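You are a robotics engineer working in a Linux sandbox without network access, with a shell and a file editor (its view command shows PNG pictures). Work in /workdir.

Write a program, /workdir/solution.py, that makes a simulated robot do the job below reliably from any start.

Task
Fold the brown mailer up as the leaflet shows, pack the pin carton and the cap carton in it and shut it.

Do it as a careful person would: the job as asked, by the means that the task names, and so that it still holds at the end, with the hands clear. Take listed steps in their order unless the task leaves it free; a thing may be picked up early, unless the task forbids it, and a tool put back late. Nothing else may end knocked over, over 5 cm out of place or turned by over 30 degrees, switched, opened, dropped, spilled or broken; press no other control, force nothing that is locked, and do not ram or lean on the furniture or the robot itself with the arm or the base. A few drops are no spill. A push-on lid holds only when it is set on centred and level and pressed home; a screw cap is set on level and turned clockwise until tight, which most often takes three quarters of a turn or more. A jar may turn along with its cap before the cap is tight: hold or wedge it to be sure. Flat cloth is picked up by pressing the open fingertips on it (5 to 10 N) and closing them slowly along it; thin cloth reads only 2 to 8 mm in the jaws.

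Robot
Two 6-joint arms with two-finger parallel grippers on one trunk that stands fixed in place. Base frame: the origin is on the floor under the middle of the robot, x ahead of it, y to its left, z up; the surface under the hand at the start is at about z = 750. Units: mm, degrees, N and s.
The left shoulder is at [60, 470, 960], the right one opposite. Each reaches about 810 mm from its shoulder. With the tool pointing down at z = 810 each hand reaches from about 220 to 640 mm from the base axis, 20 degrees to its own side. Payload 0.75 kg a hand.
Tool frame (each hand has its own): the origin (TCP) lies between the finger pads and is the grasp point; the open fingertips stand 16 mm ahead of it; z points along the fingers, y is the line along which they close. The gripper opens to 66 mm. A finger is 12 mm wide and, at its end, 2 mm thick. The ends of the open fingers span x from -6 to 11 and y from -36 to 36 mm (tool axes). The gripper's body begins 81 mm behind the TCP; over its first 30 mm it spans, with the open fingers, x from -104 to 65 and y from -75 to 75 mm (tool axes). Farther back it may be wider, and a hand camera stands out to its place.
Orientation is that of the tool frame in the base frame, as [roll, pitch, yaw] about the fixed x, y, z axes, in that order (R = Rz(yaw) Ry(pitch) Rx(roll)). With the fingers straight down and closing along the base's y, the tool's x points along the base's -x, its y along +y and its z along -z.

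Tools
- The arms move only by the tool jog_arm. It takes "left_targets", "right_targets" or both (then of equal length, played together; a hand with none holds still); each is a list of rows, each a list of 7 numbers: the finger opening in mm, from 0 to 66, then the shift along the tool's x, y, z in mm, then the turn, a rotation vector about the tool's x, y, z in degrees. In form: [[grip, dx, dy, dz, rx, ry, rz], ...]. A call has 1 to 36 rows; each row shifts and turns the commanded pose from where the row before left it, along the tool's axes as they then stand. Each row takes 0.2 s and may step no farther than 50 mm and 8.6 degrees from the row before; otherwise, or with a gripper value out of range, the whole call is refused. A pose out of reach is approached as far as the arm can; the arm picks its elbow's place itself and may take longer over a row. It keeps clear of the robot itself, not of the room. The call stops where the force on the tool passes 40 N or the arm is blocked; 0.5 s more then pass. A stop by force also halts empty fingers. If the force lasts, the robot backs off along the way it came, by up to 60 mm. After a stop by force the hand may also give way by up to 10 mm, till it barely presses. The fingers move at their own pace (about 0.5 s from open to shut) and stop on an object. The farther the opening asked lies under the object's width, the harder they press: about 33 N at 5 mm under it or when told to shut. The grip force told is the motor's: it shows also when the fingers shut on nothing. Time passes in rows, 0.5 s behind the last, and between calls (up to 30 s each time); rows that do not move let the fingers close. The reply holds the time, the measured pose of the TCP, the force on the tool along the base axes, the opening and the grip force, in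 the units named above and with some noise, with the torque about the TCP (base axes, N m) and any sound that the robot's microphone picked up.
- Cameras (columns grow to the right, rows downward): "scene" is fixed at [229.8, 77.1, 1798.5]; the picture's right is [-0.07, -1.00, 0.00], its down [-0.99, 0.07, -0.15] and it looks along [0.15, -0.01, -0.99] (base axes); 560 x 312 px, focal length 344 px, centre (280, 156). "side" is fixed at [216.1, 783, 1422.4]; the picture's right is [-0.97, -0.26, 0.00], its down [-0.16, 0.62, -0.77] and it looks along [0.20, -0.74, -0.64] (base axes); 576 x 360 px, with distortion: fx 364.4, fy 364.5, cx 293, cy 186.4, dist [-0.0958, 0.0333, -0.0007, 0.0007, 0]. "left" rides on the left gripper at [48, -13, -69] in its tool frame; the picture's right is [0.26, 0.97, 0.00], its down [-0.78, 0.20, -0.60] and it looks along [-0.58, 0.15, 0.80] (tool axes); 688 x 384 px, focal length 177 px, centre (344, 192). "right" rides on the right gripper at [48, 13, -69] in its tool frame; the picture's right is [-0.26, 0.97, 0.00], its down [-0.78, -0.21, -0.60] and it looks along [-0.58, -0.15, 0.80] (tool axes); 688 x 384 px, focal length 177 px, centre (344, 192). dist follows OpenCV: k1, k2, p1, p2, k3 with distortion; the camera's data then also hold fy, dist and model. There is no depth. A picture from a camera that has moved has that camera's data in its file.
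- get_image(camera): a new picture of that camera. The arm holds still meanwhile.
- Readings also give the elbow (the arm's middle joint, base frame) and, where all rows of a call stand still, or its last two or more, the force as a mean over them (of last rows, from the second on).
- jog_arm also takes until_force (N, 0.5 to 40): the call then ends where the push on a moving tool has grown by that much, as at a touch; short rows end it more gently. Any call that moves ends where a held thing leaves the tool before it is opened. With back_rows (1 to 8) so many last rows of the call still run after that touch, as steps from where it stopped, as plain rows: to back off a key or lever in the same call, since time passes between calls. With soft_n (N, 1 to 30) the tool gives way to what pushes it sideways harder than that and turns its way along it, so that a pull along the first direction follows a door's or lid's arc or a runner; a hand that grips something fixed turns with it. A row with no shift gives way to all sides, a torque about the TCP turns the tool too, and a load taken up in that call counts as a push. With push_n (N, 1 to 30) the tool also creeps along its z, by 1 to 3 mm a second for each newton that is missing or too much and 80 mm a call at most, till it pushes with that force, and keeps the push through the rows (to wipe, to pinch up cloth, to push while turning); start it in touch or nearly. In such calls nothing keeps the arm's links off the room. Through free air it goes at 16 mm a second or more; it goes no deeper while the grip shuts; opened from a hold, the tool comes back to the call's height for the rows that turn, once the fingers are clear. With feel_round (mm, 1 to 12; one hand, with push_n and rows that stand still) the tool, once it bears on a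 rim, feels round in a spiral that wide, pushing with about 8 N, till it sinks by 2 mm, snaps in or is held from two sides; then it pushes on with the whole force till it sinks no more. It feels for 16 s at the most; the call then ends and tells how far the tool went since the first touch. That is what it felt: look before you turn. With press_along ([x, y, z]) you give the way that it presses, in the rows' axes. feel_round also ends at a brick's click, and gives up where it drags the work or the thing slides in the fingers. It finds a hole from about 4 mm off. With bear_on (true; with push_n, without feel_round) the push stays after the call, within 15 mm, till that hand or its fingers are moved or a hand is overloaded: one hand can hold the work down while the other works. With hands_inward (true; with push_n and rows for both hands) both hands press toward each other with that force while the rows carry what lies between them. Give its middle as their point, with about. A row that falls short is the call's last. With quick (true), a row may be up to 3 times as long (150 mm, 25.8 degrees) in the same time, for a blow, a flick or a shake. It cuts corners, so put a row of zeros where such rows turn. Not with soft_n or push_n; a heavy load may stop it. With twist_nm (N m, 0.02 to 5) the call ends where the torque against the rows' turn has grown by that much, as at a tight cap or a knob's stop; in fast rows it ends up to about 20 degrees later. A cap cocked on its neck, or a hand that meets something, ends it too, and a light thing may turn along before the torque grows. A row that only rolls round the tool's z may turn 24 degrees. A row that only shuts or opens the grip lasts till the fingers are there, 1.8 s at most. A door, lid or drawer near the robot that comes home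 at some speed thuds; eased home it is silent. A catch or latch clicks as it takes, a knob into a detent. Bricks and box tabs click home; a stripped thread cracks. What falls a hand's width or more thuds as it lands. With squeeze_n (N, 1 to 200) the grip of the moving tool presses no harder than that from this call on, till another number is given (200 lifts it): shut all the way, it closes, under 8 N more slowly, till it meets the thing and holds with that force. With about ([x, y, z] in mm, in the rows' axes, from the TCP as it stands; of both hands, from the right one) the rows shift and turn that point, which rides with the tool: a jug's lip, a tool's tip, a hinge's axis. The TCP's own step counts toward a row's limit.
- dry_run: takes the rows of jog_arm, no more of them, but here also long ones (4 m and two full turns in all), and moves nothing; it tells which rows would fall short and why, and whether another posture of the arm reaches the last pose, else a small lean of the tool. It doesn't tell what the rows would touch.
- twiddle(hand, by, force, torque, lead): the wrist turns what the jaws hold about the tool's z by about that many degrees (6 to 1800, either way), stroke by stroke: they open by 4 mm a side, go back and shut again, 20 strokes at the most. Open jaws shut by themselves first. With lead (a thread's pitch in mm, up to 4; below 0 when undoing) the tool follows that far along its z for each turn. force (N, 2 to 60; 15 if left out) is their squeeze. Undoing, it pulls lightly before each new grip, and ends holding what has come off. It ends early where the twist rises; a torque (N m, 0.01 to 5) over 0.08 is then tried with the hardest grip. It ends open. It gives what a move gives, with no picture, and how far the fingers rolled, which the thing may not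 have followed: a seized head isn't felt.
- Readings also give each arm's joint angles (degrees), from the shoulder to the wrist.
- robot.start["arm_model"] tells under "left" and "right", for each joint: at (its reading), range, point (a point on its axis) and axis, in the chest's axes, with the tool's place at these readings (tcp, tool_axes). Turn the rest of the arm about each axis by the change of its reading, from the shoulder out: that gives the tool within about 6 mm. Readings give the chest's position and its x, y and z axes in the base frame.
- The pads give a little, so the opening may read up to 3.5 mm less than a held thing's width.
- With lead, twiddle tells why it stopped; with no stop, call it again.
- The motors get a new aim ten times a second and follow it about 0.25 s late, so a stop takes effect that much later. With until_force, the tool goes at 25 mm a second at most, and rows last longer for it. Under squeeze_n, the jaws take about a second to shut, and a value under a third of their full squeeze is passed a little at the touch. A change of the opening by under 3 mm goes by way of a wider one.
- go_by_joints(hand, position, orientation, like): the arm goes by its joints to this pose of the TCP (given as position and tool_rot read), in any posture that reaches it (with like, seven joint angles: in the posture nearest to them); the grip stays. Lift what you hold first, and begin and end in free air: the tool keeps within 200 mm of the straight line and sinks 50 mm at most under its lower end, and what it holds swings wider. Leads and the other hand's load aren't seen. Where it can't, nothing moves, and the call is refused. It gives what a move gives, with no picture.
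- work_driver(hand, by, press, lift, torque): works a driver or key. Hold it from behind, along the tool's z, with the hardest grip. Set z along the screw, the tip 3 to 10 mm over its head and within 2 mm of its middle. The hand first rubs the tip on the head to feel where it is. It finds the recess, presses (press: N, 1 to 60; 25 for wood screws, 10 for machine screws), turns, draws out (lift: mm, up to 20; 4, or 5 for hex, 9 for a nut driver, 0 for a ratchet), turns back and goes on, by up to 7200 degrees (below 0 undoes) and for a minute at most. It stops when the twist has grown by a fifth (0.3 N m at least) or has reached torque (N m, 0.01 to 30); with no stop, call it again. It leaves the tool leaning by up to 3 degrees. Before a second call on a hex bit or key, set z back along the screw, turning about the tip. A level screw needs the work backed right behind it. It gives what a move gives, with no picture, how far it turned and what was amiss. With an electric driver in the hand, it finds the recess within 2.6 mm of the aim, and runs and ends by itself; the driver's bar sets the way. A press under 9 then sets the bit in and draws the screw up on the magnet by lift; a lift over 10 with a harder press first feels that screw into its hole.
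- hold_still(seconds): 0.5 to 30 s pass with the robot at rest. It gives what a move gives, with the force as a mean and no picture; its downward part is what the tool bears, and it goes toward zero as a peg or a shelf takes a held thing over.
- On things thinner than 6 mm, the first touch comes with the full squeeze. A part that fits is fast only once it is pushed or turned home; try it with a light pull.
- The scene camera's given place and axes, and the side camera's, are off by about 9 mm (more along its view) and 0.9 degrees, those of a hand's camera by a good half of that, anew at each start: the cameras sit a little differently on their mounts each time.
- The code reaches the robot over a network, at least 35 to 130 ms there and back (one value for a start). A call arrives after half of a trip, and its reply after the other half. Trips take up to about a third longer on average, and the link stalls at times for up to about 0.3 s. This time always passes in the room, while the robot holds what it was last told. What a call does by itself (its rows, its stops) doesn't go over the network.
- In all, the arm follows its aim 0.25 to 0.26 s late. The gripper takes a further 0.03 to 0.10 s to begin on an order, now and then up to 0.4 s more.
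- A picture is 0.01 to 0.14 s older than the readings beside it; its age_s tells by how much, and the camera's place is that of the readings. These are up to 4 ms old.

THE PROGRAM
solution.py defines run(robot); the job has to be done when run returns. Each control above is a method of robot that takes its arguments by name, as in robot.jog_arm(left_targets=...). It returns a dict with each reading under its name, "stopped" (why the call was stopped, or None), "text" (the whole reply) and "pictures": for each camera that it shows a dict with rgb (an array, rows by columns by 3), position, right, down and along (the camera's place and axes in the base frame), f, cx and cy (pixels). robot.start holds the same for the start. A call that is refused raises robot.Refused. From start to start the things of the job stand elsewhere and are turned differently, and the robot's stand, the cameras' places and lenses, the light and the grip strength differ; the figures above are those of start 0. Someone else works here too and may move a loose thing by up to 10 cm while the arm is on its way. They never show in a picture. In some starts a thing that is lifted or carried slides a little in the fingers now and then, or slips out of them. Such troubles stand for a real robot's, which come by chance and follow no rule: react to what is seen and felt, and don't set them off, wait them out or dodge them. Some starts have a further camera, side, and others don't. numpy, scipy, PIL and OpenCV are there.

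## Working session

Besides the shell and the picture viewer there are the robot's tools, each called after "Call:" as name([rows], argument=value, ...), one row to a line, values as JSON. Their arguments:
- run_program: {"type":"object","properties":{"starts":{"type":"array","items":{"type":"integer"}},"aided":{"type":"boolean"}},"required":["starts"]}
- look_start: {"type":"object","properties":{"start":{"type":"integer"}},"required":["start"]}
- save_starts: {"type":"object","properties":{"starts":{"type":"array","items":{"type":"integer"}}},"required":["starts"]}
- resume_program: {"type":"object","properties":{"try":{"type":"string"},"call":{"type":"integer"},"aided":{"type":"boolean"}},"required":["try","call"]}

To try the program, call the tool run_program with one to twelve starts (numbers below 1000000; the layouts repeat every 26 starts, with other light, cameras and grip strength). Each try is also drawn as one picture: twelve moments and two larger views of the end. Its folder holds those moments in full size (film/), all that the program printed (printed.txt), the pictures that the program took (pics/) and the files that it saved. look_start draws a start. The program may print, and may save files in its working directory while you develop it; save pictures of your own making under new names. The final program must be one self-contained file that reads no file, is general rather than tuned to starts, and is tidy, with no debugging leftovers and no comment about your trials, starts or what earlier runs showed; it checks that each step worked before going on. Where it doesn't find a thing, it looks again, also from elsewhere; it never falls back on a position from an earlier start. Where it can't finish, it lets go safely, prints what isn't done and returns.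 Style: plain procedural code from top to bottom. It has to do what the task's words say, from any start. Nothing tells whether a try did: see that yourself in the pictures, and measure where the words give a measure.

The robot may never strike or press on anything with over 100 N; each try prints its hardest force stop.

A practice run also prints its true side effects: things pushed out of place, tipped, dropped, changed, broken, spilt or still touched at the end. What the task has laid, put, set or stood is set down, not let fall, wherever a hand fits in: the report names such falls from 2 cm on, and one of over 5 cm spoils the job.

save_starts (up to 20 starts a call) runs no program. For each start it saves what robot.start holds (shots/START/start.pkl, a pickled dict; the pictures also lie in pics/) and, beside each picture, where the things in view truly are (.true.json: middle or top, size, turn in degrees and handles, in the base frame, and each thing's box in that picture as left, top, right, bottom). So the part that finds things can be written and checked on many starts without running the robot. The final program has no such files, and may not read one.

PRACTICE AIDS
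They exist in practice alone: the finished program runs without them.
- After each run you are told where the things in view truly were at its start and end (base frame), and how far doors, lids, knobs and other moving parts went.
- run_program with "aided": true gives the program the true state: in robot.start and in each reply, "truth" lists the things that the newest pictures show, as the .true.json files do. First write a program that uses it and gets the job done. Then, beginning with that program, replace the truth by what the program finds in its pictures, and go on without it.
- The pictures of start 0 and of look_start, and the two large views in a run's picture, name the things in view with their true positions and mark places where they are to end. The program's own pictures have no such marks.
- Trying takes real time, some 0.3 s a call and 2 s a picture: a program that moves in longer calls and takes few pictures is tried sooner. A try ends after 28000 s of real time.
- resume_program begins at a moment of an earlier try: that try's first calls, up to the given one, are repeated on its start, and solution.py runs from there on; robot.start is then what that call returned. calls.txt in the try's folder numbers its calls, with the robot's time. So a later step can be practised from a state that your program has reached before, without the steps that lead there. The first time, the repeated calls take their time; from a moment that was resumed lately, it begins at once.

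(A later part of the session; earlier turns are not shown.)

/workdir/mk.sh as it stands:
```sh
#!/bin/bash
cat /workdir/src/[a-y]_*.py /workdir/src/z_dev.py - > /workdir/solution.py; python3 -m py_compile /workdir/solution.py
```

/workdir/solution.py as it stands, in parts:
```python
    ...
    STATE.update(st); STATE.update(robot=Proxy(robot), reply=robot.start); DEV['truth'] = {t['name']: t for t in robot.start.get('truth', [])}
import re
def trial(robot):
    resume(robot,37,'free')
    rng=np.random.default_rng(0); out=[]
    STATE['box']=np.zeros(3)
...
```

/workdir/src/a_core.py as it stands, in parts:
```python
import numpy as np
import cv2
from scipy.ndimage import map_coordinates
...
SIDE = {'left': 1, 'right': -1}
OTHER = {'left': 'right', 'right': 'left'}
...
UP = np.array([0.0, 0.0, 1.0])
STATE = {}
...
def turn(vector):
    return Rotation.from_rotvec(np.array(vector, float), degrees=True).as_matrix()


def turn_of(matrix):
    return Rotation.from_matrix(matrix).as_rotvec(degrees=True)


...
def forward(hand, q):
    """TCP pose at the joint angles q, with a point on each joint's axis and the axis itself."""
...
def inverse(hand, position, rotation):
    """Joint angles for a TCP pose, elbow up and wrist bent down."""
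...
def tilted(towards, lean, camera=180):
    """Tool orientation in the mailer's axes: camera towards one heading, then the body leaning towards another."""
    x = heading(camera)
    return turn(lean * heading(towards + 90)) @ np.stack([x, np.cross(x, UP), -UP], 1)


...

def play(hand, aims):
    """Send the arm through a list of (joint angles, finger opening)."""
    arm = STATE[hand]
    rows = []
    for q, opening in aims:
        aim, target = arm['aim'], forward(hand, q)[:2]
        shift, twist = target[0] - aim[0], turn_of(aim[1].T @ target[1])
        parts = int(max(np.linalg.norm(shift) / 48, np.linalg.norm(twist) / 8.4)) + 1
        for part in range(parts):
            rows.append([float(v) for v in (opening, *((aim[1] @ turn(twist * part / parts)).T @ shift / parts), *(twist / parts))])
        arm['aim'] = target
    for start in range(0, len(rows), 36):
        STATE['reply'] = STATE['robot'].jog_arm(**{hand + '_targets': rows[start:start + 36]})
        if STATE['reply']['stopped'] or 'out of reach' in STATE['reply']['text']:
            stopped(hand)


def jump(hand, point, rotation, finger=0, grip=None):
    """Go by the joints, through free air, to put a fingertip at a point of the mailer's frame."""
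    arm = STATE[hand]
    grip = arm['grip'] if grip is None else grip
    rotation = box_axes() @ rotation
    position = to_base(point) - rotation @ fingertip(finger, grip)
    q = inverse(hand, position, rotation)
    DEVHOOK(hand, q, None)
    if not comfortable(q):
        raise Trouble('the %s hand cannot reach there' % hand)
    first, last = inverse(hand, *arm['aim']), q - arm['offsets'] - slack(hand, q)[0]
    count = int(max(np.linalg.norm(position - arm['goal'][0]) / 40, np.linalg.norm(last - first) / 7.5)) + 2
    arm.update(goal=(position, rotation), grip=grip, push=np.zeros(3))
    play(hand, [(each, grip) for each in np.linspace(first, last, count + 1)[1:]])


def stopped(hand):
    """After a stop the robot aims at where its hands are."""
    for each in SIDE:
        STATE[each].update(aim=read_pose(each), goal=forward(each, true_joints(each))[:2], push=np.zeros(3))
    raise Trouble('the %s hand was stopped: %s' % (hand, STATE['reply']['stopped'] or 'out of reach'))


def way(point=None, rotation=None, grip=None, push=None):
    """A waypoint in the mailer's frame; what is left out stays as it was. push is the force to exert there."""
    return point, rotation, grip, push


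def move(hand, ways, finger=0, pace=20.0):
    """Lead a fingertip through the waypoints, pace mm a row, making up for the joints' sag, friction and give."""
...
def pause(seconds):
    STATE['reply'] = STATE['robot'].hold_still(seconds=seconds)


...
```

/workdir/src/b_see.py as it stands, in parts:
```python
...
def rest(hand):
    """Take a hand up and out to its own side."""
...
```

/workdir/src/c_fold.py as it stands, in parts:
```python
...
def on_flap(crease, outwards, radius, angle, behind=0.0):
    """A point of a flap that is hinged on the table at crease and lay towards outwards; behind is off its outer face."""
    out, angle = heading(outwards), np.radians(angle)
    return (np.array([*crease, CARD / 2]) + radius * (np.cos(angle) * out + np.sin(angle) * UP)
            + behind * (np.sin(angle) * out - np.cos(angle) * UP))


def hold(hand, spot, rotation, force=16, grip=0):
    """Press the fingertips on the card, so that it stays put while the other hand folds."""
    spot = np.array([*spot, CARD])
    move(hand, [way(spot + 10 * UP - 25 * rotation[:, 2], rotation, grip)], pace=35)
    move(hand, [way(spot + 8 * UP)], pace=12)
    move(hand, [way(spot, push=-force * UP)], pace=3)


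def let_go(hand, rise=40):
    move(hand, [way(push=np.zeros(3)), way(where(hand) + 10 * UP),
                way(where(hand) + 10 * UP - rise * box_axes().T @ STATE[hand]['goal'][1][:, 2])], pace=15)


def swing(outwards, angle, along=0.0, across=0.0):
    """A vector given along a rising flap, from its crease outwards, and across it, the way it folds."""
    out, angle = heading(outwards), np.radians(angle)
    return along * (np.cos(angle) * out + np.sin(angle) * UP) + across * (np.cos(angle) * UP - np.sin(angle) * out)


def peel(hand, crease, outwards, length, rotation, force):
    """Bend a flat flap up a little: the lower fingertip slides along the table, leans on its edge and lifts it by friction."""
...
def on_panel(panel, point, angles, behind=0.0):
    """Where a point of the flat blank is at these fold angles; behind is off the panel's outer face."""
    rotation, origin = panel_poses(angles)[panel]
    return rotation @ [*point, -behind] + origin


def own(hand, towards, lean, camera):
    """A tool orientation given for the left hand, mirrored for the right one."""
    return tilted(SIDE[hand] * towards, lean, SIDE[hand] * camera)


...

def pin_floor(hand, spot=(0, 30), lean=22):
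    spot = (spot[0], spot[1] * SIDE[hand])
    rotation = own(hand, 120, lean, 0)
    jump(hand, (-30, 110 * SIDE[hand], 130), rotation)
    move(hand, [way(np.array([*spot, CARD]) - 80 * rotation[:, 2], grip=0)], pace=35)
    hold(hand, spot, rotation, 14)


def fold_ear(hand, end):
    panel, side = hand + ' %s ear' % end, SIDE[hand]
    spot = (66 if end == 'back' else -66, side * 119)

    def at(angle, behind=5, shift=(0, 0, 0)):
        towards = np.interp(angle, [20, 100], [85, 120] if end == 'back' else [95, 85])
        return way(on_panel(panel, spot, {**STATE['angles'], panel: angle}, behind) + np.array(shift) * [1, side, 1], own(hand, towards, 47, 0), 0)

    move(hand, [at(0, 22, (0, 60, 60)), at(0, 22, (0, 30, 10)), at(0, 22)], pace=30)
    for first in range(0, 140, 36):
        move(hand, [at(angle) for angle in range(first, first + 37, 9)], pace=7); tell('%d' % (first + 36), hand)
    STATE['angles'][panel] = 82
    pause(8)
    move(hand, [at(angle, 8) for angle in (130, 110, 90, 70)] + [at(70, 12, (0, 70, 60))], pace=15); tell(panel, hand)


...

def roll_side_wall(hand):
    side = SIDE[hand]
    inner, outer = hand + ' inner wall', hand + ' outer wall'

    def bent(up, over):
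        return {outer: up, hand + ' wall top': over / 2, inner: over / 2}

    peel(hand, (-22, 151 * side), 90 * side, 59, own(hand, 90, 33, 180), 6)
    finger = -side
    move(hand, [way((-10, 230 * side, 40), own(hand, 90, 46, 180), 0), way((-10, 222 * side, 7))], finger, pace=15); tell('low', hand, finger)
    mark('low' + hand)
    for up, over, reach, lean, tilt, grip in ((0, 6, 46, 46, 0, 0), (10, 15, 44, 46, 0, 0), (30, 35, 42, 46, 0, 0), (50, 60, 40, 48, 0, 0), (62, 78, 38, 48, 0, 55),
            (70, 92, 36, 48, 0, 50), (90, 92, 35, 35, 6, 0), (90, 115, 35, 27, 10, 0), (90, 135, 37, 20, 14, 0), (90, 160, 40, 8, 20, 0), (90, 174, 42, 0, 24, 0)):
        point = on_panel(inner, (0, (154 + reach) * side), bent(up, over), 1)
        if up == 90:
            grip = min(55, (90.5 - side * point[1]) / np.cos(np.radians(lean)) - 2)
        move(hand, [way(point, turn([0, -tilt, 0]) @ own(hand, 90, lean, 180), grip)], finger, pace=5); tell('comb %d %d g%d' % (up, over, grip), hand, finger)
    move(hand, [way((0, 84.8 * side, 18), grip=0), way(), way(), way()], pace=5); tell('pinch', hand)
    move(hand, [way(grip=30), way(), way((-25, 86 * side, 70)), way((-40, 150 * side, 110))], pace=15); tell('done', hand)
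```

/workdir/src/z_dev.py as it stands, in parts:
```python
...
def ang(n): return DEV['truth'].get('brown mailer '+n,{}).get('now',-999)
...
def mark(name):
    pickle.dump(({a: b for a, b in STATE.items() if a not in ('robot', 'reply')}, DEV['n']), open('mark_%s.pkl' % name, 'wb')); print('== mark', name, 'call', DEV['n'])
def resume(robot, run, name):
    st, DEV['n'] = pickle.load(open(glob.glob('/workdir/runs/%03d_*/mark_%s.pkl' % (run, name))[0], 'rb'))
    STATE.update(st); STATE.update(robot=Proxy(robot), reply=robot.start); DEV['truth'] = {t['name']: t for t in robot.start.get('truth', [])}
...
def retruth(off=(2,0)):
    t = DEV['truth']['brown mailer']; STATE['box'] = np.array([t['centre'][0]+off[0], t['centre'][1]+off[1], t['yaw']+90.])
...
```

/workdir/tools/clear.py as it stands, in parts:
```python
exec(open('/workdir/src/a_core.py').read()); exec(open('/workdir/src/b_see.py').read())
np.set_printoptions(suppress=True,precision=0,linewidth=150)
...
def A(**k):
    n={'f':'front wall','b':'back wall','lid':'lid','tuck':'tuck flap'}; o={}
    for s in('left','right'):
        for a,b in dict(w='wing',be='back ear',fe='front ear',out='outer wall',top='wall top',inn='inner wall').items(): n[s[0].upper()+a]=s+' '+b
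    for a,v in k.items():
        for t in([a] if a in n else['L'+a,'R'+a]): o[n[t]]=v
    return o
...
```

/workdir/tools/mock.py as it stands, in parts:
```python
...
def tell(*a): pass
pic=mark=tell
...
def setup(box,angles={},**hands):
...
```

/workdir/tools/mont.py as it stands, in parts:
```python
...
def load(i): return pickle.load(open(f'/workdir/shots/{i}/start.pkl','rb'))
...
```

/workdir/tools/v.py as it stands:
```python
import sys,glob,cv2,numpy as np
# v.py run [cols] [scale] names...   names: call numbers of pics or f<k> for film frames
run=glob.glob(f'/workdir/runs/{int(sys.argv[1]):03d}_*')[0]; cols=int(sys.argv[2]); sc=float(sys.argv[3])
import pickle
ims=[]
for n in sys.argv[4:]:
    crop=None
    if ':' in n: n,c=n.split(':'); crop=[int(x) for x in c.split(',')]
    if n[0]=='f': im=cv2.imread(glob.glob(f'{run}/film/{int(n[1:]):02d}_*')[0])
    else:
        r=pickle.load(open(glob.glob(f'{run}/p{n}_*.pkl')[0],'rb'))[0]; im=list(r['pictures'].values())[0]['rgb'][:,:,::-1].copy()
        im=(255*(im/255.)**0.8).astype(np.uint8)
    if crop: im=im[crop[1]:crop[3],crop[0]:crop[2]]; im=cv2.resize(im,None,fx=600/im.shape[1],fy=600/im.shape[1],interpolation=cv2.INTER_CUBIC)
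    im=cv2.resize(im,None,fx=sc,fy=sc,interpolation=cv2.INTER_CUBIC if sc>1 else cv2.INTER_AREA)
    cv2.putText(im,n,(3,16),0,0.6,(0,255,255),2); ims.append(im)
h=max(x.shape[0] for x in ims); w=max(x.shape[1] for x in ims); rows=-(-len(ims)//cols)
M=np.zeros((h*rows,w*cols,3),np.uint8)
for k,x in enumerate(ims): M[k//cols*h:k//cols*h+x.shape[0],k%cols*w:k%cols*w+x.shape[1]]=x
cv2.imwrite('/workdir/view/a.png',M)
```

```bash
cd /workdir && sed -i "s/\[85, 120\] if end == 'back' else \[95, 85\]/[88, 112] if end == 'back' else [95, 86]/; s/own(hand, towards, 47, 0), 0)/own(hand, towards, 47, 195), 0)/; s/at(0, 22, (0, 60, 60)), at(0, 22, (0, 30, 10)), at(0, 22)/at(0, 17, (0, 70, 60)), at(0, 17, (0, 30, 10)), at(0, 17)/" src/c_fold.py && python3 tools/mock.py <<'E'
setup((375,0,0),A(f=80,b=78))
pin_floor('left')
jump('right',(-60,-240,130),own('right',90,47,195))
fold_ear('right','front')
fold_ear('right','back')
E
./mk.sh <<'E'
def trial(robot):
    resume(robot,37,'free'); retruth()
    pin_floor('left'); tell('pin','left'); retruth()
    jump('right',(-60,-240,130),own('right',90,47,195))
    fold_ear('right','front')
    fold_ear('right','back')
    pic('right');rest('right'); pic('scene'); mark('rears')
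E
```

```text
fold_ear:151 r move f/Rfront ear 0@7; t/Rfront ear 2@7
fold_ear:153 r move f/Rfront ear 0@0; t/Rfront ear 0@0
fold_ear:153 r move f/Rfront ear 5@0; t/Rfront ear 3@0
fold_ear:153 r move f/Rfront ear 5@4
fold_ear:156 r move f/Rfront ear 0@0; t/Rfront ear 0@0
fold_ear:151 r move f/Rback ear 3@8; t/Rback ear 4@8
fold_ear:153 r move f/Rback ear 0@0; t/Rback ear 0@0
fold_ear:153 r move f/Rback ear 5@0; t/Rback ear 6@0
fold_ear:156 r move f/Rback ear 0@0; t/Rback ear 0@0
```

Call:
resume_program(try="037_start5", call=85, aided=true)

```text
start 5: the program ran to its end; ended at 255 s after 23 calls; force stops 0; side effects: sample mailer is still touched; picture: runs/039_start5/film.png
truly, at the start (base frame, mm): brown mailer middle [347.0, 13.0, 751.0], turned -97.0 degrees; pin carton middle [307.0, 330.0, 758.0], turned -135.0 degrees; brown mailer inside top [351.0, 13.0, 753.0], turned -97.0 degrees; cap carton middle [402.0, -326.0, 759.0], turned 80.0 degrees; brown mailer right inner wall middle [324.0, -168.0, 751.0], turned to -0.0 degrees (shut 90.0, open 0.0); brown mailer right wall top middle [328.0, -136.0, 751.0], turned to -0.0 degrees (shut 90.0, open 0.0); brown mailer left outer wall middle [363.0, 130.0, 751.0], turned to -0.0 degrees (shut 90.0, open 0.0); brown mailer right back ear middle [412.0, -103.0, 751.0], turned to 0.0 degrees (shut 90.0, open 0.0); brown mailer left front ear middle [282.0, 130.0, 751.0], turned to -0.0 degrees (shut 90.0, open 0.0); brown mailer right outer wall middle [332.0, -104.0, 751.0], turned to -0.0 degrees (shut 90.0, open 0.0); brown mailer left wall top middle [367.0, 163.0, 751.0], turned to -0.0 degrees (shut 90.0, open 0.0); brown mailer left inner wall middle [371.0, 195.0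, 751.0], turned to -0.0 degrees (shut 90.0, open 0.0); brown mailer left back ear middle [440.0, 110.0, 751.0], turned to 0.0 degrees (shut 90.0, open 0.0); brown mailer right lid wing middle [494.0, -105.0, 751.0], turned to 0.0 degrees (shut 90.0, open 0.0); brown mailer front wall middle [267.0, 24.0, 751.0], turned to 0.0 degrees (shut 90.0, open 0.0); brown mailer right front ear middle [255.0, -83.0, 751.0], turned to -0.0 degrees (shut 90.0, open 0.0)
truly, at the end (base frame, mm): brown mailer middle [380.0, -1.0, 751.0], turned -95.0 degrees; pin carton middle [307.0, 330.0, 758.0], turned -135.0 degrees; brown mailer inside top [384.0, -1.0, 753.0], turned -95.0 degrees; cap carton middle [402.0, -326.0, 759.0], turned 80.0 degrees; brown mailer front wall middle [321.0, 5.0, 780.0], turned to 74.6 degrees (shut 90.0, open 0.0); brown mailer back wall middle [440.0, -6.0, 780.0], turned to 73.8 degrees (shut 90.0, open 0.0); brown mailer left outer wall middle [391.0, 117.0, 752.0], turned to 0.1 degrees (shut 90.0, open 0.0); brown mailer left front ear middle [331.0, 112.0, 778.0], turned to -1.0 degrees (shut 90.0, open 0.0); brown mailer left back ear middle [449.0, 101.0, 778.0], turned to -0.0 degrees (shut 90.0, open 0.0); brown mailer left wall top middle [394.0, 149.0, 752.0], turned to 0.9 degrees (shut 90.0, open 0.0); brown mailer lid middle [461.0, -8.0, 856.0], turned to 0.3 degrees (shut 90.0, open 0.0); brown mailer right front ear middle [335.0, -85.0, 784.0], turned to 82.8 degrees (shut 90.0, open 0.0); brown mailer right back ear middle [410.0, -92.0, 785.0], turned to 81.7 degrees (shut 90.0, open 0.0); brown mailer left lid wing middle [470.0, 90.0, 856.0], turned to 0.2 degrees (shut 90.0, open 0.0); brown mailer left inner wall middle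 [397.0, 181.0, 752.0], turned to -0.0 degrees (shut 90.0, open 0.0); brown mailer right outer wall middle [369.0, -118.0, 752.0], turned to 0.1 degrees (shut 90.0, open 0.0)
truly, parts that move: brown mailer right inner wall turns from 90 (shut) to 0 (open) degrees: -0 at the start, -0.1 to -0 on the way, -0.1 at the end; brown mailer right wall top turns from 90 (shut) to 0 (open) degrees: -0 at the start, -0.1 to -0 on the way, -0.1 at the end; brown mailer left outer wall turns from 90 (shut) to 0 (open) degrees: -0 at the start, -0 to 0.1 on the way, 0.1 at the end; brown mailer right back ear turns from 90 (shut) to 0 (open) degrees: 0 at the start, -0.9 to 138.5 on the way, 81.7 at the end; brown mailer left front ear turns from 90 (shut) to 0 (open) degrees: -0 at the start, -1 to -0 on the way, -1 at the end; brown mailer right outer wall turns from 90 (shut) to 0 (open) degrees: -0 at the start, -0 to 0.1 on the way, 0.1 at the end; brown mailer left wall top turns from 90 (shut) to 0 (open) degrees: -0 at the start, -0 to 0.9 on the way, 0.9 at the end; brown mailer left inner wall turns from 90 (shut) to 0 (open) degrees: -0 at the start, -0 to -0 on the way, -0 at the end
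90 pin l(-2 32 5) e(-1.7 1.6 2.4) F(-3 3 17) [-2 0 1 y0] b=76 f=81
93 36 r(-44 -118 16) e(-4.5 -2.3 -2.3) F(-2 -2 0) [-2 0 1 y0] Rfe=29 b=76 f=85
94 72 r(-27 -104 19) e(-2.9 -2.2 -2.3) F(-1 -2 1) [-2 -1 1 y0] Rfe=62 Rlidw=9 b=76 f=84
95 108 r(-20 -83 20) e(-0.0 -2.6 -1.7) F(-1 -2 -1) [-2 -1 1 y0] Rfe=103 Rlidw=9 b=76 f=83
96 144 r(-27 -63 19) e(1.7 -2.5 -0.8) F(0 -1 -1) [-2 -1 1 y0] Rfe=140 Rlidw=9 b=76 f=75
98 right front ear r(-27 -179 79) e(0.1 -0.0 -1.3) F(1 1 -0) [-2 -1 1 y0] Rfe=83 b=76 f=75
100 36 r(46 -119 19) e(5.5 -2.9 -0.1) F(3 1 -1) [-2 -1 1 y0] Rbe=27 Rfe=83 Rlidw=9 b=86 f=75
101 72 r(29 -103 21) e(3.5 -2.1 -1.3) F(3 1 -2) [-2 -1 1 y0] Rbe=67 Rfe=83 Rlidw=9 b=86 f=75
102 108 r(22 -83 24) e(0.7 -2.4 0.1) F(-1 -1 0) [-2 -1 1 y0] Rbe=100 Rfe=83 Rlidw=9 b=78 f=75
103 144 r(30 -63 20) e(-0.4 -2.4 -1.4) F(-1 -0 1) [-2 -1 1 y0] Rbe=138 Rfe=83 Rlidw=9 b=76 f=75
105 right back ear r(29 -179 81) e(1.0 0.2 -0.7) F(2 1 -1) [-2 -1 1 y0] Rbe=82 Rlidw=9 b=74 f=75
106 pic right  [-2 -1 1 y0] Rbe=82 Rlidw=9 b=74 f=75
108 pic scene  [-2 -1 1 y0] Rbe=82 Rfe=83 b=74 f=75
== mark rears call 108
```

```bash
cd /workdir && python3 tools/mock.py <<'E'
for spot,R in (((0,30),own('left',120,22,0)),((5,55),own('left',105,36,0)),((0,55),own('left',95,44,195)),((10,60),own('left',110,25,0))):
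  print(spot)
  setup((375,0,0),A(f=78,b=76,Rfe=82,Rbe=82,Rw=9),left=((*spot,2.6),R,0))
  move('left',[way()])
  jump('right',(-22,-260,110),own('right',90,33,180))
  roll_side_wall('right')
E
```

```text
(0, 30)
roll_side_wall:191 r move t/Rback ear 7@5
roll_side_wall:191 r move t/Rback ear 5@2; t/Rfront ear 7@2
roll_side_wall:191 r move t/Rback ear 4@2; t/Rfront ear 4@2; f/Rfront ear 7@2
roll_side_wall:191 r move f/Rfront ear 3@4; t/Rback ear 4@0; t/Rfront ear 0@4; rail/OTHER 8@4
roll_side_wall:191 r move f/Rfront ear 0@2; t/Rback ear 6@0; t/Rfront ear 0@0; rail/OTHER 1@2
roll_side_wall:192 r move f/Rfront ear 0@0; t/Rfront ear 0@0; t/Rback ear 6@0; rail/OTHER 2@0
roll_side_wall:193 r move rail/OTHER 2@0
(5, 55)
roll_side_wall:191 r move t/Rback ear 7@5
roll_side_wall:191 r move t/Rback ear 5@2; t/Rfront ear 7@2
roll_side_wall:191 r move t/Rback ear 4@2; t/Rfront ear 4@2; f/Rfront ear 7@2
roll_side_wall:191 r move f/Rfront ear 3@4; t/Rback ear 4@0; t/Rfront ear 0@4
roll_side_wall:191 r move f/Rfront ear 0@2; t/Rback ear 6@0; t/Rfront ear 0@0
roll_side_wall:192 r move f/Rfront ear 0@0; t/Rfront ear 0@0; t/Rback ear 6@0
(0, 55)
roll_side_wall:191 r move t/Rback ear 7@5
roll_side_wall:191 r move t/Rback ear 5@2; t/Rfront ear 7@2
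roll_side_wall:191 r move t/Rback ear 4@2; t/Rfront ear 4@2; f/Rfront ear 7@2
roll_side_wall:191 r move f/Rfront ear 3@4; t/Rback ear 4@0; t/Rfront ear 0@4
roll_side_wall:191 r move f/Rfront ear 0@2; t/Rback ear 6@0; t/Rfront ear 0@0
roll_side_wall:192 r move f/Rfront ear 0@0; t/Rfront ear 0@0; t/Rback ear 6@0
(10, 60)
roll_side_wall:191 r move t/Rback ear 7@5
roll_side_wall:191 r move t/Rback ear 5@2; t/Rfront ear 7@2
roll_side_wall:191 r move t/Rback ear 4@2; t/Rfront ear 4@2; f/Rfront ear 7@2
roll_side_wall:191 r move f/Rfront ear 3@4; t/Rback ear 4@0; t/Rfront ear 0@4
roll_side_wall:191 r move f/Rfront ear 0@2; t/Rback ear 6@0; t/Rfront ear 0@0
roll_side_wall:192 r move f/Rfront ear 0@0; t/Rfront ear 0@0; t/Rback ear 6@0
```

```bash
cd /workdir && sed -i 's/def pin_floor(hand, spot=(0, 30), lean=22):/def pin_floor(hand, spot=(8, 52), lean=26):/; s/rotation = own(hand, 120, lean, 0)/rotation = own(hand, 114, lean, 0)/' src/c_fold.py && ./mk.sh <<'E'
def trial(robot):
    resume(robot,39,'rears'); retruth()
    let_go('left',10); move('left',[way((8,52,14),own('left',114,26,0))]); hold('left',(8,52),own('left',114,26,0),15); tell('pin','left')
    jump('right',(-22,-260,110),own('right',90,33,180))
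    roll_side_wall('right')
    pic('right');rest('right'); pic('scene'); mark('rside')
E
```

```text
(no output)
```

Call:
resume_program(try="039_start5", call=108, aided=true)

```text
start 5: the program ran to its end; ended at 313 s after 25 calls; force stops 0; side effects: sample mailer is still touched; sample mailer right side is still touched; sample mailer right inner is still touched; picture: runs/040_start5/film.png
truly, at the start (base frame, mm): brown mailer middle [347.0, 13.0, 751.0], turned -97.0 degrees; pin carton middle [307.0, 330.0, 758.0], turned -135.0 degrees; brown mailer inside top [351.0, 13.0, 753.0], turned -97.0 degrees; cap carton middle [402.0, -326.0, 759.0], turned 80.0 degrees; brown mailer right inner wall middle [324.0, -168.0, 751.0], turned to -0.0 degrees (shut 90.0, open 0.0); brown mailer right wall top middle [328.0, -136.0, 751.0], turned to -0.0 degrees (shut 90.0, open 0.0); brown mailer left outer wall middle [363.0, 130.0, 751.0], turned to -0.0 degrees (shut 90.0, open 0.0); brown mailer right back ear middle [412.0, -103.0, 751.0], turned to 0.0 degrees (shut 90.0, open 0.0); brown mailer left front ear middle [282.0, 130.0, 751.0], turned to -0.0 degrees (shut 90.0, open 0.0); brown mailer right outer wall middle [332.0, -104.0, 751.0], turned to -0.0 degrees (shut 90.0, open 0.0); brown mailer left wall top middle [367.0, 163.0, 751.0], turned to -0.0 degrees (shut 90.0, open 0.0); brown mailer left inner wall middle [371.0, 195.0, 751.0], turned to -0.0 degrees (shut 90.0, open 0.0); brown mailer left back ear middle [440.0, 110.0, 751.0], turned to 0.0 degrees (shut 90.0, open 0.0); brown mailer right lid wing middle [494.0, -105.0, 751.0], turned to 0.0 degrees (shut 90.0, open 0.0); brown mailer front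 wall middle [267.0, 24.0, 751.0], turned to 0.0 degrees (shut 90.0, open 0.0); brown mailer right front ear middle [255.0, -83.0, 751.0], turned to -0.0 degrees (shut 90.0, open 0.0)
truly, at the end (base frame, mm): brown mailer middle [382.0, 0.0, 751.0], turned -96.0 degrees; pin carton middle [307.0, 330.0, 758.0], turned -135.0 degrees; brown mailer inside top [386.0, -1.0, 753.0], turned -96.0 degrees; cap carton middle [402.0, -326.0, 759.0], turned 80.0 degrees; brown mailer right inner wall middle [375.0, -72.0, 790.0], turned to 122.7 degrees (shut 90.0, open 0.0); brown mailer right wall top middle [374.0, -86.0, 814.0], turned to 31.3 degrees (shut 90.0, open 0.0); brown mailer right outer wall middle [373.0, -88.0, 781.0], turned to 90.2 degrees (shut 90.0, open 0.0); brown mailer right front ear middle [337.0, -81.0, 785.0], turned to 89.8 degrees (shut 90.0, open 0.0); brown mailer right back ear middle [410.0, -88.0, 784.0], turned to 89.8 degrees (shut 90.0, open 0.0); brown mailer left outer wall middle [393.0, 117.0, 752.0], turned to 0.1 degrees (shut 90.0, open 0.0); brown mailer left back ear middle [451.0, 101.0, 779.0], turned to -0.0 degrees (shut 90.0, open 0.0); brown mailer left front ear middle [333.0, 112.0, 778.0], turned to -0.9 degrees (shut 90.0, open 0.0); brown mailer back wall middle [441.0, -6.0, 780.0], turned to 75.6 degrees (shut 90.0, open 0.0); brown mailer front wall middle [323.0, 6.0, 780.0], turned to 74.4 degrees (shut 90.0, open 0.0); brown mailer left wall top middle [397.0, 150.0, 752.0], turned to 0.8 degrees (shut 90.0, open 0.0); brown mailer right lid wing middle [447.0, -105.0, 858.0], turned to 9.0 degrees (shut 90.0, open 0.0)
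truly, parts that move: brown mailer right inner wall turns from 90 (shut) to 0 (open) degrees: -0 at the start, -0.1 to 125 on the way, 122.7 at the end; brown mailer right wall top turns from 90 (shut) to 0 (open) degrees: -0 at the start, -0.3 to 31.4 on the way, 31.3 at the end; brown mailer left outer wall turns from 90 (shut) to 0 (open) degrees: -0 at the start, -0 to 0.2 on the way, 0.1 at the end; brown mailer right back ear turns from 90 (shut) to 0 (open) degrees: 0 at the start, -0.9 to 139.5 on the way, 89.8 at the end; brown mailer left front ear turns from 90 (shut) to 0 (open) degrees: -0 at the start, -1 to -0 on the way, -0.9 at the end; brown mailer right outer wall turns from 90 (shut) to 0 (open) degrees: -0 at the start, -0.1 to 90.9 on the way, 90.2 at the end; brown mailer left wall top turns from 90 (shut) to 0 (open) degrees: -0 at the start, -0 to 0.9 on the way, 0.8 at the end; brown mailer left inner wall turns from 90 (shut) to 0 (open) degrees: -0 at the start, -0 to -0 on the way, -0 at the end
113 pin l(6 53 5) e(-1.8 1.2 2.7) F(-1 1 15) [-1 -2 1 y0] Rbe=82 Rfe=82 b=76 f=74
117 down r(-23 -219 -0) e(-0.8 -1.3 -1.5) F(0 -0 2) [-1 -2 1 y0] Rfe=82 b=76 f=74
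118 edge r(-22 -212 -0) e(-0.2 -1.0 0.4) F(-0 -12 2) [-1 -1 1 y0] Rbe=82 Rfe=82 b=76 f=74
120 peel r(-25 -190 46) e(-3.3 1.6 1.4) F(-1 -9 8) [-1 0 1 y-1] Rbe=82 Rfe=82 Rin=45 Rtop=7 b=76 f=74
122 set r(-22 -212 47) e(-0.0 1.7 0.1) F(2 1 -2) [-1 0 1 y-1] Rfe=82 Rin=21 b=76 f=74
123 low r(-12 -223 6) e(-1.8 -1.4 -1.1) F(-1 -0 1) [-1 0 1 y-1] Rin=21 b=76 f=74
== mark lowright call 123
124 comb 0 6 g0 r(-2 -205 1) e(-2.3 -4.8 -3.2) F(-3 -6 1) [0 0 1 y-1] Rin=20 b=76 f=74
125 comb 10 15 g0 r(-1 -194 28) e(-1.0 -0.7 -2.1) F(-1 -1 -1) [0 0 1 y-1] Rbe=82 Rin=30 Rout=6 Rtop=4 b=76 f=74
126 comb 30 35 g0 r(-1 -166 68) e(-1.0 -2.6 -5.1) F(0 -1 -2) [0 0 1 y-1] Rbe=82 Rfe=82 Rin=37 Rlidw=9 Rout=23 Rtop=9 b=76 f=74
127 comb 50 60 g0 r(1 -118 90) e(0.8 -1.9 -1.9) F(-0 -2 1) [0 0 1 y-1] Rbe=82 Rfe=82 Rin=50 Rlidw=9 Rout=48 Rtop=13 b=76 f=74
128 comb 62 78 g55 r(1 -87 88) e(0.9 0.4 1.4) F(-1 -0 2) [0 0 1 y-1] Rbe=82 Rfe=82 Rin=61 Rlidw=9 Rout=65 Rtop=13 b=76 f=74
129 comb 70 92 g50 r(1 -72 77) e(0.9 -0.2 1.0) F(-1 -2 2) [0 0 1 y-1] Rbe=84 Rfe=83 Rin=78 Rlidw=9 Rout=72 Rtop=13 b=76 f=74
130 comb 90 92 g49 r(1 -48 68) e(1.0 0.6 1.4) F(-1 -0 1) [0 0 1 y-1] Rbe=92 Rfe=92 Rin=81 Rlidw=9 Rout=91 Rtop=11 b=76 f=74
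131 comb 90 115 g43 r(2 -48 54) e(2.3 1.5 2.6) F(0 -0 1) g47.2 [0 0 1 y-1] Rbe=90 Rfe=89 Rin=104 Rlidw=9 Rout=88 Rtop=9 b=76 f=74
132 comb 90 135 g36 r(2 -55 41) e(2.0 -1.1 2.5) F(-1 -2 -1) [0 0 1 y-1] Rbe=89 Rfe=89 Rin=125 Rlidw=9 Rout=89 Rtop=8 b=76 f=74
TROUBLE the right hand was stopped: stopped in row 7 (right hand): the held thing left the tool; the commanded pose is now the measured one
133  [0 0 1 y-1] Rbe=90 Rfe=90 Rin=123 Rlidw=9 Rout=90 Rtop=31 b=76 f=74
```

```bash
cd /workdir && python3 - <<'E'
import pickle,numpy as np
np.set_printoptions(suppress=True,precision=1)
L=pickle.load(open('runs/040_start5/log.pkl','rb'))
for n,k,S,r in L[-4:]:
    print(n,r['t'],'L',r['left_position'],r['left_ft_force'],'R',r['right_position'],r['right_ft_force'],r['right_grip_width'],r['right_gripper_force'],S['right']['grip'])
E
python3 tools/v.py 40 2 1 f11 f10; ls runs/040_start5/film
```

```text
130 306.4 L [387.3, 63.7, 765.7] [-1.4, 2.7, 17.9] R [382.9, -81.0, 821.6] [-0.6, -0.1, 0.5] 50.3 0.2 49.490470840444765
131 308.6 L [387.3, 63.7, 765.7] [-1.6, 1.9, 17.0] R [381.5, -81.3, 811.3] [0.0, -0.3, 1.2] 47.2 1.0 43.61528578284599
132 310.7 L [387.4, 63.6, 765.7] [-1.6, 1.7, 17.4] R [378.4, -83.6, 802.3] [-0.7, -1.8, -0.5] 36.5 1.0 36.60761334713358
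133 312.8 L [387.4, 63.4, 765.9] [-0.2, 1.7, 4.3] R [375.4, -86.2, 796.8] [-0.4, 0.2, 3.1] 24.0 2.2 22.983447903612664
00_177s.png
01_189s.png
02_199s.png
03_212s.png
04_224s.png
05_237s.png
06_250s.png
07_255s.png
08_269s.png
09_285s.png
10_302s.png
11_313s.png
```

View /workdir/runs/040_start5/film.png

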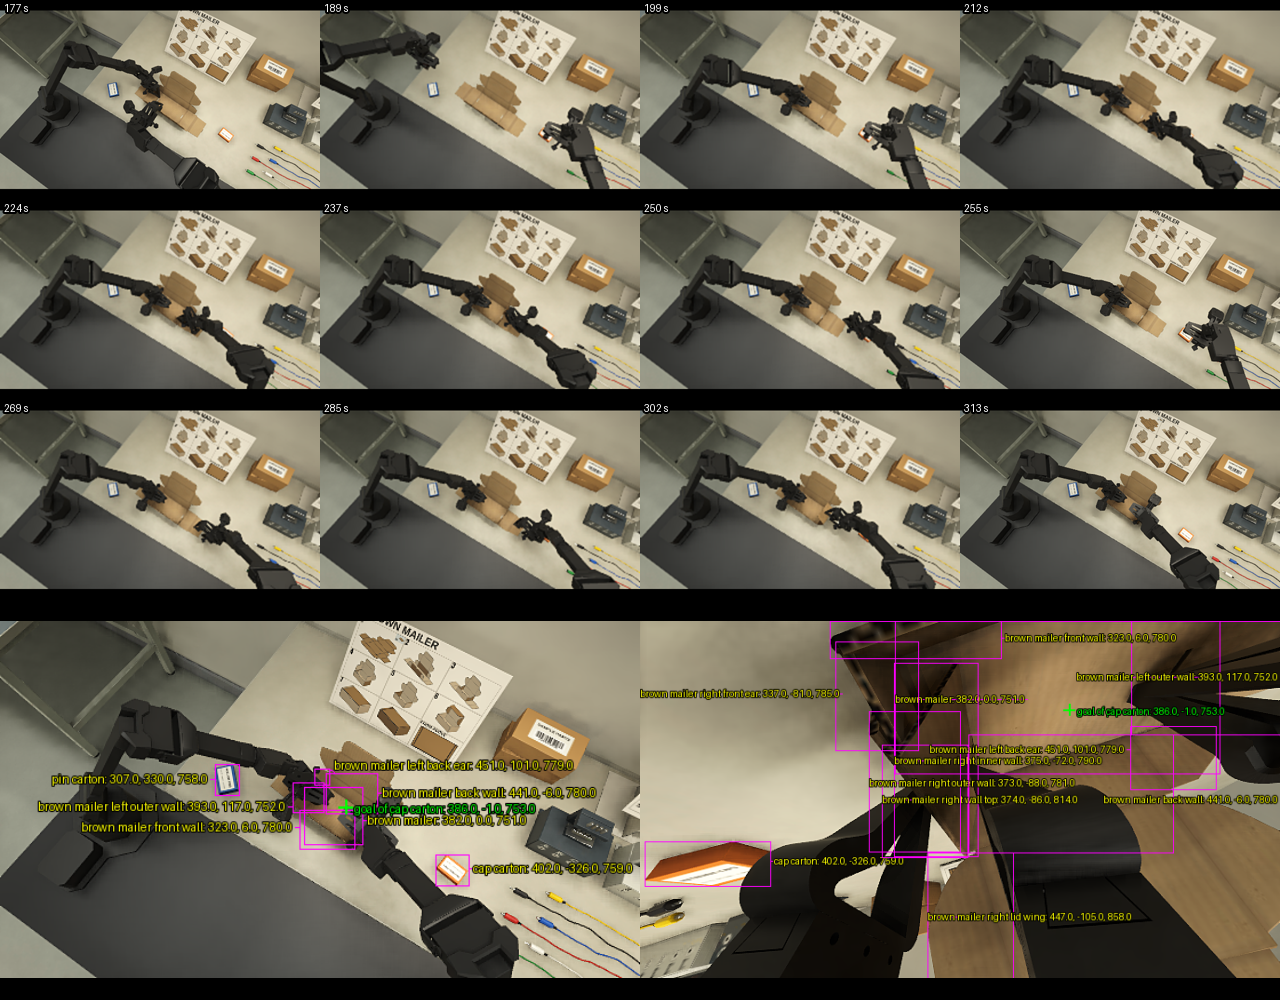

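```bash
cd /workdir && python3 - <<'E'
s=open('src/a_core.py').read()
a=s.index('def play'); b=s.index('def jump')
s=s[:a]+'''def aim_again(hand, aim):
    """Set a hand's commanded pose outright; after a stop the robot has put it wherever the hand was."""
    q = inverse(hand, *aim)
    flip = -SIDE[hand]
    STATE['reply'] = STATE['robot'].go_by_joints(
        hand=hand, position=aim[0].tolist(), orientation=Rotation.from_matrix(aim[1]).as_euler('xyz', degrees=True).tolist(),
        like=[float(v) for v in (flip * q[0], q[1], 0, q[2], flip * q[3], q[4], flip * q[5])])
    STATE[hand]['aim'] = aim


def play(hand, aims):
    """Send the arm through a list of (joint angles, finger opening)."""
    rows, poses = [], []
    aim = STATE[hand]['aim']
    for q, opening in aims:
        target = forward(hand, q)[:2]
        shift, twist = target[0] - aim[0], turn_of(aim[1].T @ target[1])
        parts = int(max(np.linalg.norm(shift) / 48, np.linalg.norm(twist) / 8.4)) + 1
        for _ in range(parts):
            rows.append([float(v) for v in (opening, *(aim[1].T @ shift / parts), *(twist / parts))])
            aim = (aim[0] + shift / parts, aim[1] @ turn(twist / parts))
            poses.append(aim)
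    done = 0
    while done < len(rows):
        reply = STATE['reply'] = STATE['robot'].jog_arm(**{hand + '_targets': rows[done:done + 36]})
        if 'left the tool' in (reply['stopped'] or ''):
            done += int(re.search(r'row (\\d+)', reply['stopped']).group(1))
            tell('lost', hand)
            aim_again(OTHER[hand], STATE[OTHER[hand]]['aim'])
            aim_again(hand, poses[done - 1])
        elif reply['stopped'] or 'out of reach' in reply['text']:
            stopped(hand)
        else:
            done += 36
    STATE[hand]['aim'] = aim


'''+s[b:]
s=s.replace("import numpy as np\n","import re\n\nimport numpy as np\n",1)
open('src/a_core.py','w').write(s)
s=open('src/c_fold.py').read()
a=s.index('def roll_side_wall')
s=s[:a]+'''def roll_side_wall(hand, peeled=False):
    side = SIDE[hand]
    inner, outer = hand + ' inner wall', hand + ' outer wall'
    finger = -side

    def at(up, top, over, reach, lean, tilt, grip):
        point = on_panel(inner, (0, (154 + reach) * side), {outer: up, hand + ' wall top': top, inner: over}, 1)
        if up == 90:
            grip = min(55, (90 - side * point[1]) / np.cos(np.radians(lean)) - 2)
        return way(point, turn([0, -tilt, 0]) @ own(hand, 90, lean, 180), grip)

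    if not peeled:
        peel(hand, (-22, 151 * side), 90 * side, 59, own(hand, 90, 33, 180), 6)
        move(hand, [way((-10, 230 * side, 40), own(hand, 90, 46, 180), 0), way((-10, 222 * side, 7))], finger, pace=15); tell('low', hand, finger)
        mark('low' + hand)
    move(hand, [at(*each) for each in ((0, 0, 9, 46, 46, 0, 0), (6, 4, 30, 44, 46, 0, 0), (25, 9, 38, 42, 46, 0, 0), (50, 12, 50, 40, 48, 0, 0),
                                       (64, 12, 62, 38, 48, 0, 55), (72, 12, 78, 36, 48, 0, 50), (90, 12, 82, 35, 35, 6, 0))], finger, pace=7); tell('over', hand, finger)
    for each in ((90, 12, 104, 35, 27, 10, 0), (90, 12, 125, 37, 20, 14, 0), (90, 30, 125, 40, 10, 20, 0), (90, 50, 120, 43, 0, 24, 0)):
        move(hand, [at(*each)], finger, pace=5); tell('comb', hand, finger)
    mark('comb')
    move(hand, [way((0, 85 * side, 16), grip=0), way(), way(), way()], pace=5); tell('pinch', hand)
'''
open('src/c_fold.py','w').write(s)
E
./mk.sh <<'E'
def trial(robot):
    resume(robot,40,'lowright'); retruth()
    roll_side_wall('right',True); mark('pinch'); pic('right'); pic('left')
    pause(5); tell('held','right'); print(STATE['reply']['text'][-300:])
    move('right',[way(push=-8*UP)]); tell('down','right')
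    move('right',[way(push=np.zeros(3))]); 
    move('right',[way(grip=14),way(),way()]); tell('open14','right')
    move('right',[way(grip=24),way(),way()]); tell('open24','right')
    move('right',[way(grip=50),way(),way()]); tell('open50','right')
E
```

```text
(no output)
```

Call:
resume_program(try="040_start5", call=123, aided=true)

```text
start 5: the program ran to its end; ended at 322 s after 15 calls; force stops 0; side effects: sample mailer is still touched; sample mailer right inner is still touched; picture: runs/041_start5/film.png
truly, at the start (base frame, mm): brown mailer middle [347.0, 13.0, 751.0], turned -97.0 degrees; pin carton middle [307.0, 330.0, 758.0], turned -135.0 degrees; brown mailer inside top [351.0, 13.0, 753.0], turned -97.0 degrees; cap carton middle [402.0, -326.0, 759.0], turned 80.0 degrees; brown mailer right inner wall middle [324.0, -168.0, 751.0], turned to -0.0 degrees (shut 90.0, open 0.0); brown mailer right wall top middle [328.0, -136.0, 751.0], turned to -0.0 degrees (shut 90.0, open 0.0); brown mailer left outer wall middle [363.0, 130.0, 751.0], turned to -0.0 degrees (shut 90.0, open 0.0); brown mailer right back ear middle [412.0, -103.0, 751.0], turned to 0.0 degrees (shut 90.0, open 0.0); brown mailer left front ear middle [282.0, 130.0, 751.0], turned to -0.0 degrees (shut 90.0, open 0.0); brown mailer right outer wall middle [332.0, -104.0, 751.0], turned to -0.0 degrees (shut 90.0, open 0.0); brown mailer left wall top middle [367.0, 163.0, 751.0], turned to -0.0 degrees (shut 90.0, open 0.0); brown mailer left inner wall middle [371.0, 195.0, 751.0], turned to -0.0 degrees (shut 90.0, open 0.0); brown mailer left back ear middle [440.0, 110.0, 751.0], turned to 0.0 degrees (shut 90.0, open 0.0); brown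 mailer right lid wing middle [494.0, -105.0, 751.0], turned to 0.0 degrees (shut 90.0, open 0.0); brown mailer front wall middle [267.0, 24.0, 751.0], turned to 0.0 degrees (shut 90.0, open 0.0); brown mailer right front ear middle [255.0, -83.0, 751.0], turned to -0.0 degrees (shut 90.0, open 0.0)
truly, at the end (base frame, mm): brown mailer middle [382.0, 0.0, 751.0], turned -96.0 degrees; pin carton middle [307.0, 330.0, 758.0], turned -135.0 degrees; brown mailer inside top [386.0, -1.0, 753.0], turned -96.0 degrees; cap carton middle [402.0, -326.0, 759.0], turned 80.0 degrees; brown mailer right outer wall middle [373.0, -88.0, 781.0], turned to 89.5 degrees (shut 90.0, open 0.0); brown mailer right inner wall middle [375.0, -72.0, 790.0], turned to 116.4 degrees (shut 90.0, open 0.0); brown mailer right front ear middle [338.0, -82.0, 784.0], turned to 89.3 degrees (shut 90.0, open 0.0); brown mailer right wall top middle [373.0, -87.0, 813.0], turned to 37.6 degrees (shut 90.0, open 0.0); brown mailer right back ear middle [409.0, -89.0, 784.0], turned to 89.3 degrees (shut 90.0, open 0.0); brown mailer left outer wall middle [394.0, 117.0, 752.0], turned to 0.4 degrees (shut 90.0, open 0.0); brown mailer left back ear middle [450.0, 101.0, 779.0], turned to -0.0 degrees (shut 90.0, open 0.0); brown mailer left front ear middle [335.0, 112.0, 779.0], turned to -0.9 degrees (shut 90.0, open 0.0); brown mailer front wall middle [324.0, 5.0, 780.0], turned to 76.9 degrees (shut 90.0, open 0.0); brown mailer back wall middle [440.0, -6.0, 780.0], turned to 77.3 degrees (shut 90.0, open 0.0); brown mailer left wall top middle [397.0, 150.0, 752.0], turned to 0.7 degrees (shut 90.0, open 0.0); brown mailer right lid wing middle [444.0, -105.0, 859.0], turned to 9.0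 degrees (shut 90.0, open 0.0)
truly, parts that move: brown mailer right inner wall turns from 90 (shut) to 0 (open) degrees: -0 at the start, -0.1 to 126.8 on the way, 116.4 at the end; brown mailer right wall top turns from 90 (shut) to 0 (open) degrees: -0 at the start, -0.1 to 47.5 on the way, 37.6 at the end; brown mailer left outer wall turns from 90 (shut) to 0 (open) degrees: -0 at the start, -0 to 0.4 on the way, 0.4 at the end; brown mailer right back ear turns from 90 (shut) to 0 (open) degrees: 0 at the start, 0 to 95.8 on the way, 89.3 at the end; brown mailer left front ear turns from 90 (shut) to 0 (open) degrees: -0 at the start, -1 to -0 on the way, -0.9 at the end; brown mailer right outer wall turns from 90 (shut) to 0 (open) degrees: -0 at the start, -0.1 to 91.7 on the way, 89.5 at the end; brown mailer left wall top turns from 90 (shut) to 0 (open) degrees: -0 at the start, -0 to 0.9 on the way, 0.7 at the end; brown mailer left inner wall turns from 90 (shut) to 0 (open) degrees: -0 at the start, -0 to -0 on the way, -0 at the end
125 over r(-0 -52 69) e(-0.1 0.2 1.8) F(-2 -2 2) [-1 0 1 y0] Rbe=96 Rfe=95 Rin=77 Rlidw=9 Rout=92 Rtop=12 b=76 f=74
126 comb r(1 -55 56) e(1.0 -0.3 2.3) F(-1 -2 1) [-1 0 1 y0] Rbe=90 Rfe=90 Rin=104 Rlidw=9 Rout=90 Rtop=9 b=76 f=74
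127 comb r(2 -59 47) e(2.2 0.9 6.0) F(-0 -1 1) g32.8 [-1 0 1 y0] Rbe=90 Rfe=90 Rin=122 Rlidw=9 Rout=89 Rtop=8 b=75 f=74
128 comb r(4 -66 39) e(3.8 0.3 8.4) F(-3 -5 7) [-1 0 1 y0] Rbe=90 Rfe=90 Rin=127 Rlidw=9 Rout=90 Rtop=22 b=75 f=74
129 comb r(5 -70 36) e(4.8 3.1 12.8) F(-3 -7 12) g17.7 [-1 0 1 y0] Rbe=90 Rfe=90 Rin=124 Rlidw=9 Rout=90 Rtop=36 b=75 f=74
== mark comb call 129
130 pinch r(5 -81 35) e(5.1 3.9 18.8) F(-3 -7 18) g15.3 [-1 0 1 y0] Rbe=90 Rfe=90 Rin=124 Rlidw=9 Rout=90 Rtop=40 b=76 f=75
== mark pinch call 130
131 pic right  [-1 0 1 y0] Rbe=90 Rfe=90 Rin=124 Rlidw=9 Rout=90 Rtop=40 b=76 f=75
132 pic left  [-1 0 1 y0] Rbe=90 Rfe=90 Rin=124 Rlidw=9 Rout=90 Rtop=41 b=76 f=75
133 held r(5 -82 34) e(5.1 3.3 17.7) F(-4 -5 15) g14.0 [-1 0 1 y0] Rbe=90 Rfe=90 Rin=123 Rlidw=9 Rout=90 Rtop=44 b=76 f=76
23]
right_torque: [-0.26, 0.07, 0.01]
right_grip_width: 14.0
right_gripper_force: 24.1
right_joint angles: [58.7, 35.1, 0.0, 93.6, -29.4, 45.0, 85.3]
right_elbow: [174.4, -277.9, 1168.1]
chest position: [-0.6, -0.1, 960.2]
chest axes: [[1.0, 0.0, 0.0005], [0.0, 1.0, 0.0001], [-0.0005, -0.0001, 1.0]]
134 down r(5 -82 33) e(5.2 2.7 17.1) F(-3 -9 27) g12.8 [-1 0 1 y0] Rbe=90 Rfe=90 Rin=123 Rlidw=9 Rout=90 Rtop=47 b=77 f=76
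136 open14 r(1 -82 21) e(1.3 3.2 5.1) F(1 0 1) g15.2 [-1 0 1 y0] Rbe=90 Rfe=90 Rin=123 Rlidw=9 Rout=90 Rtop=47 b=77 f=77
137 open24 r(-0 -81 19) e(-0.3 3.6 3.0) F(0 2 0) [-1 0 1 y0] Rbe=90 Rfe=90 Rin=122 Rlidw=9 Rout=90 Rtop=42 b=77 f=77
138 open50 r(0 -83 17) e(0.2 1.8 1.2) F(0 0 -0) [-1 0 1 y0] Rbe=89 Rfe=89 Rin=116 Rlidw=9 Rout=90 Rtop=38 b=77 f=77
```

```bash
cd /workdir && ./mk.sh <<'E'
def trial(robot):
    resume(robot,34,'front'); retruth()
    crease=(-51.5,20)
    def at(angle,f=1,behind=0):
        lean, grip = (np.interp(angle, [5, 40, 70, 115], values) for values in ([18, 30, 38, 50], [66, 66, 55, 26]))
        return way(on_flap(crease, 180, 47, angle,behind), tilted(180, lean, -90), grip, swing(180, angle, 0, f))
    A=lambda: '%.1f'%ang('front wall')
    def look(): STATE['robot'].get_image(camera='right'); return A()
    move('right',[way((-95,20,85),tilted(180,38,-90),55),at(70,0,4)],1,pace=12); print('start',look())
    def cycle(to,f,secs):
        move('right',[at(a,f*a/to) for a in np.linspace(75,to,12)],1,pace=8); o=[look()]
        for s in secs: pause(s)
        o+=[look()]
        move('right',[at(a,0) for a in np.linspace(to-5,75,6)]+[at(70,0,4)],1,pace=12); o+=['->',look()]
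        pause(10); print(to,f,secs,*o,look(),parts())
    cycle(93,1,[5])
    cycle(143,3,[30])
    cycle(143,6,[30,30,30])
    cycle(143,3,[1]); cycle(143,3,[1])
    pause(30);pause(30);print(look())
    cycle(93,1,[20])
E
```

```text
(no output)
```

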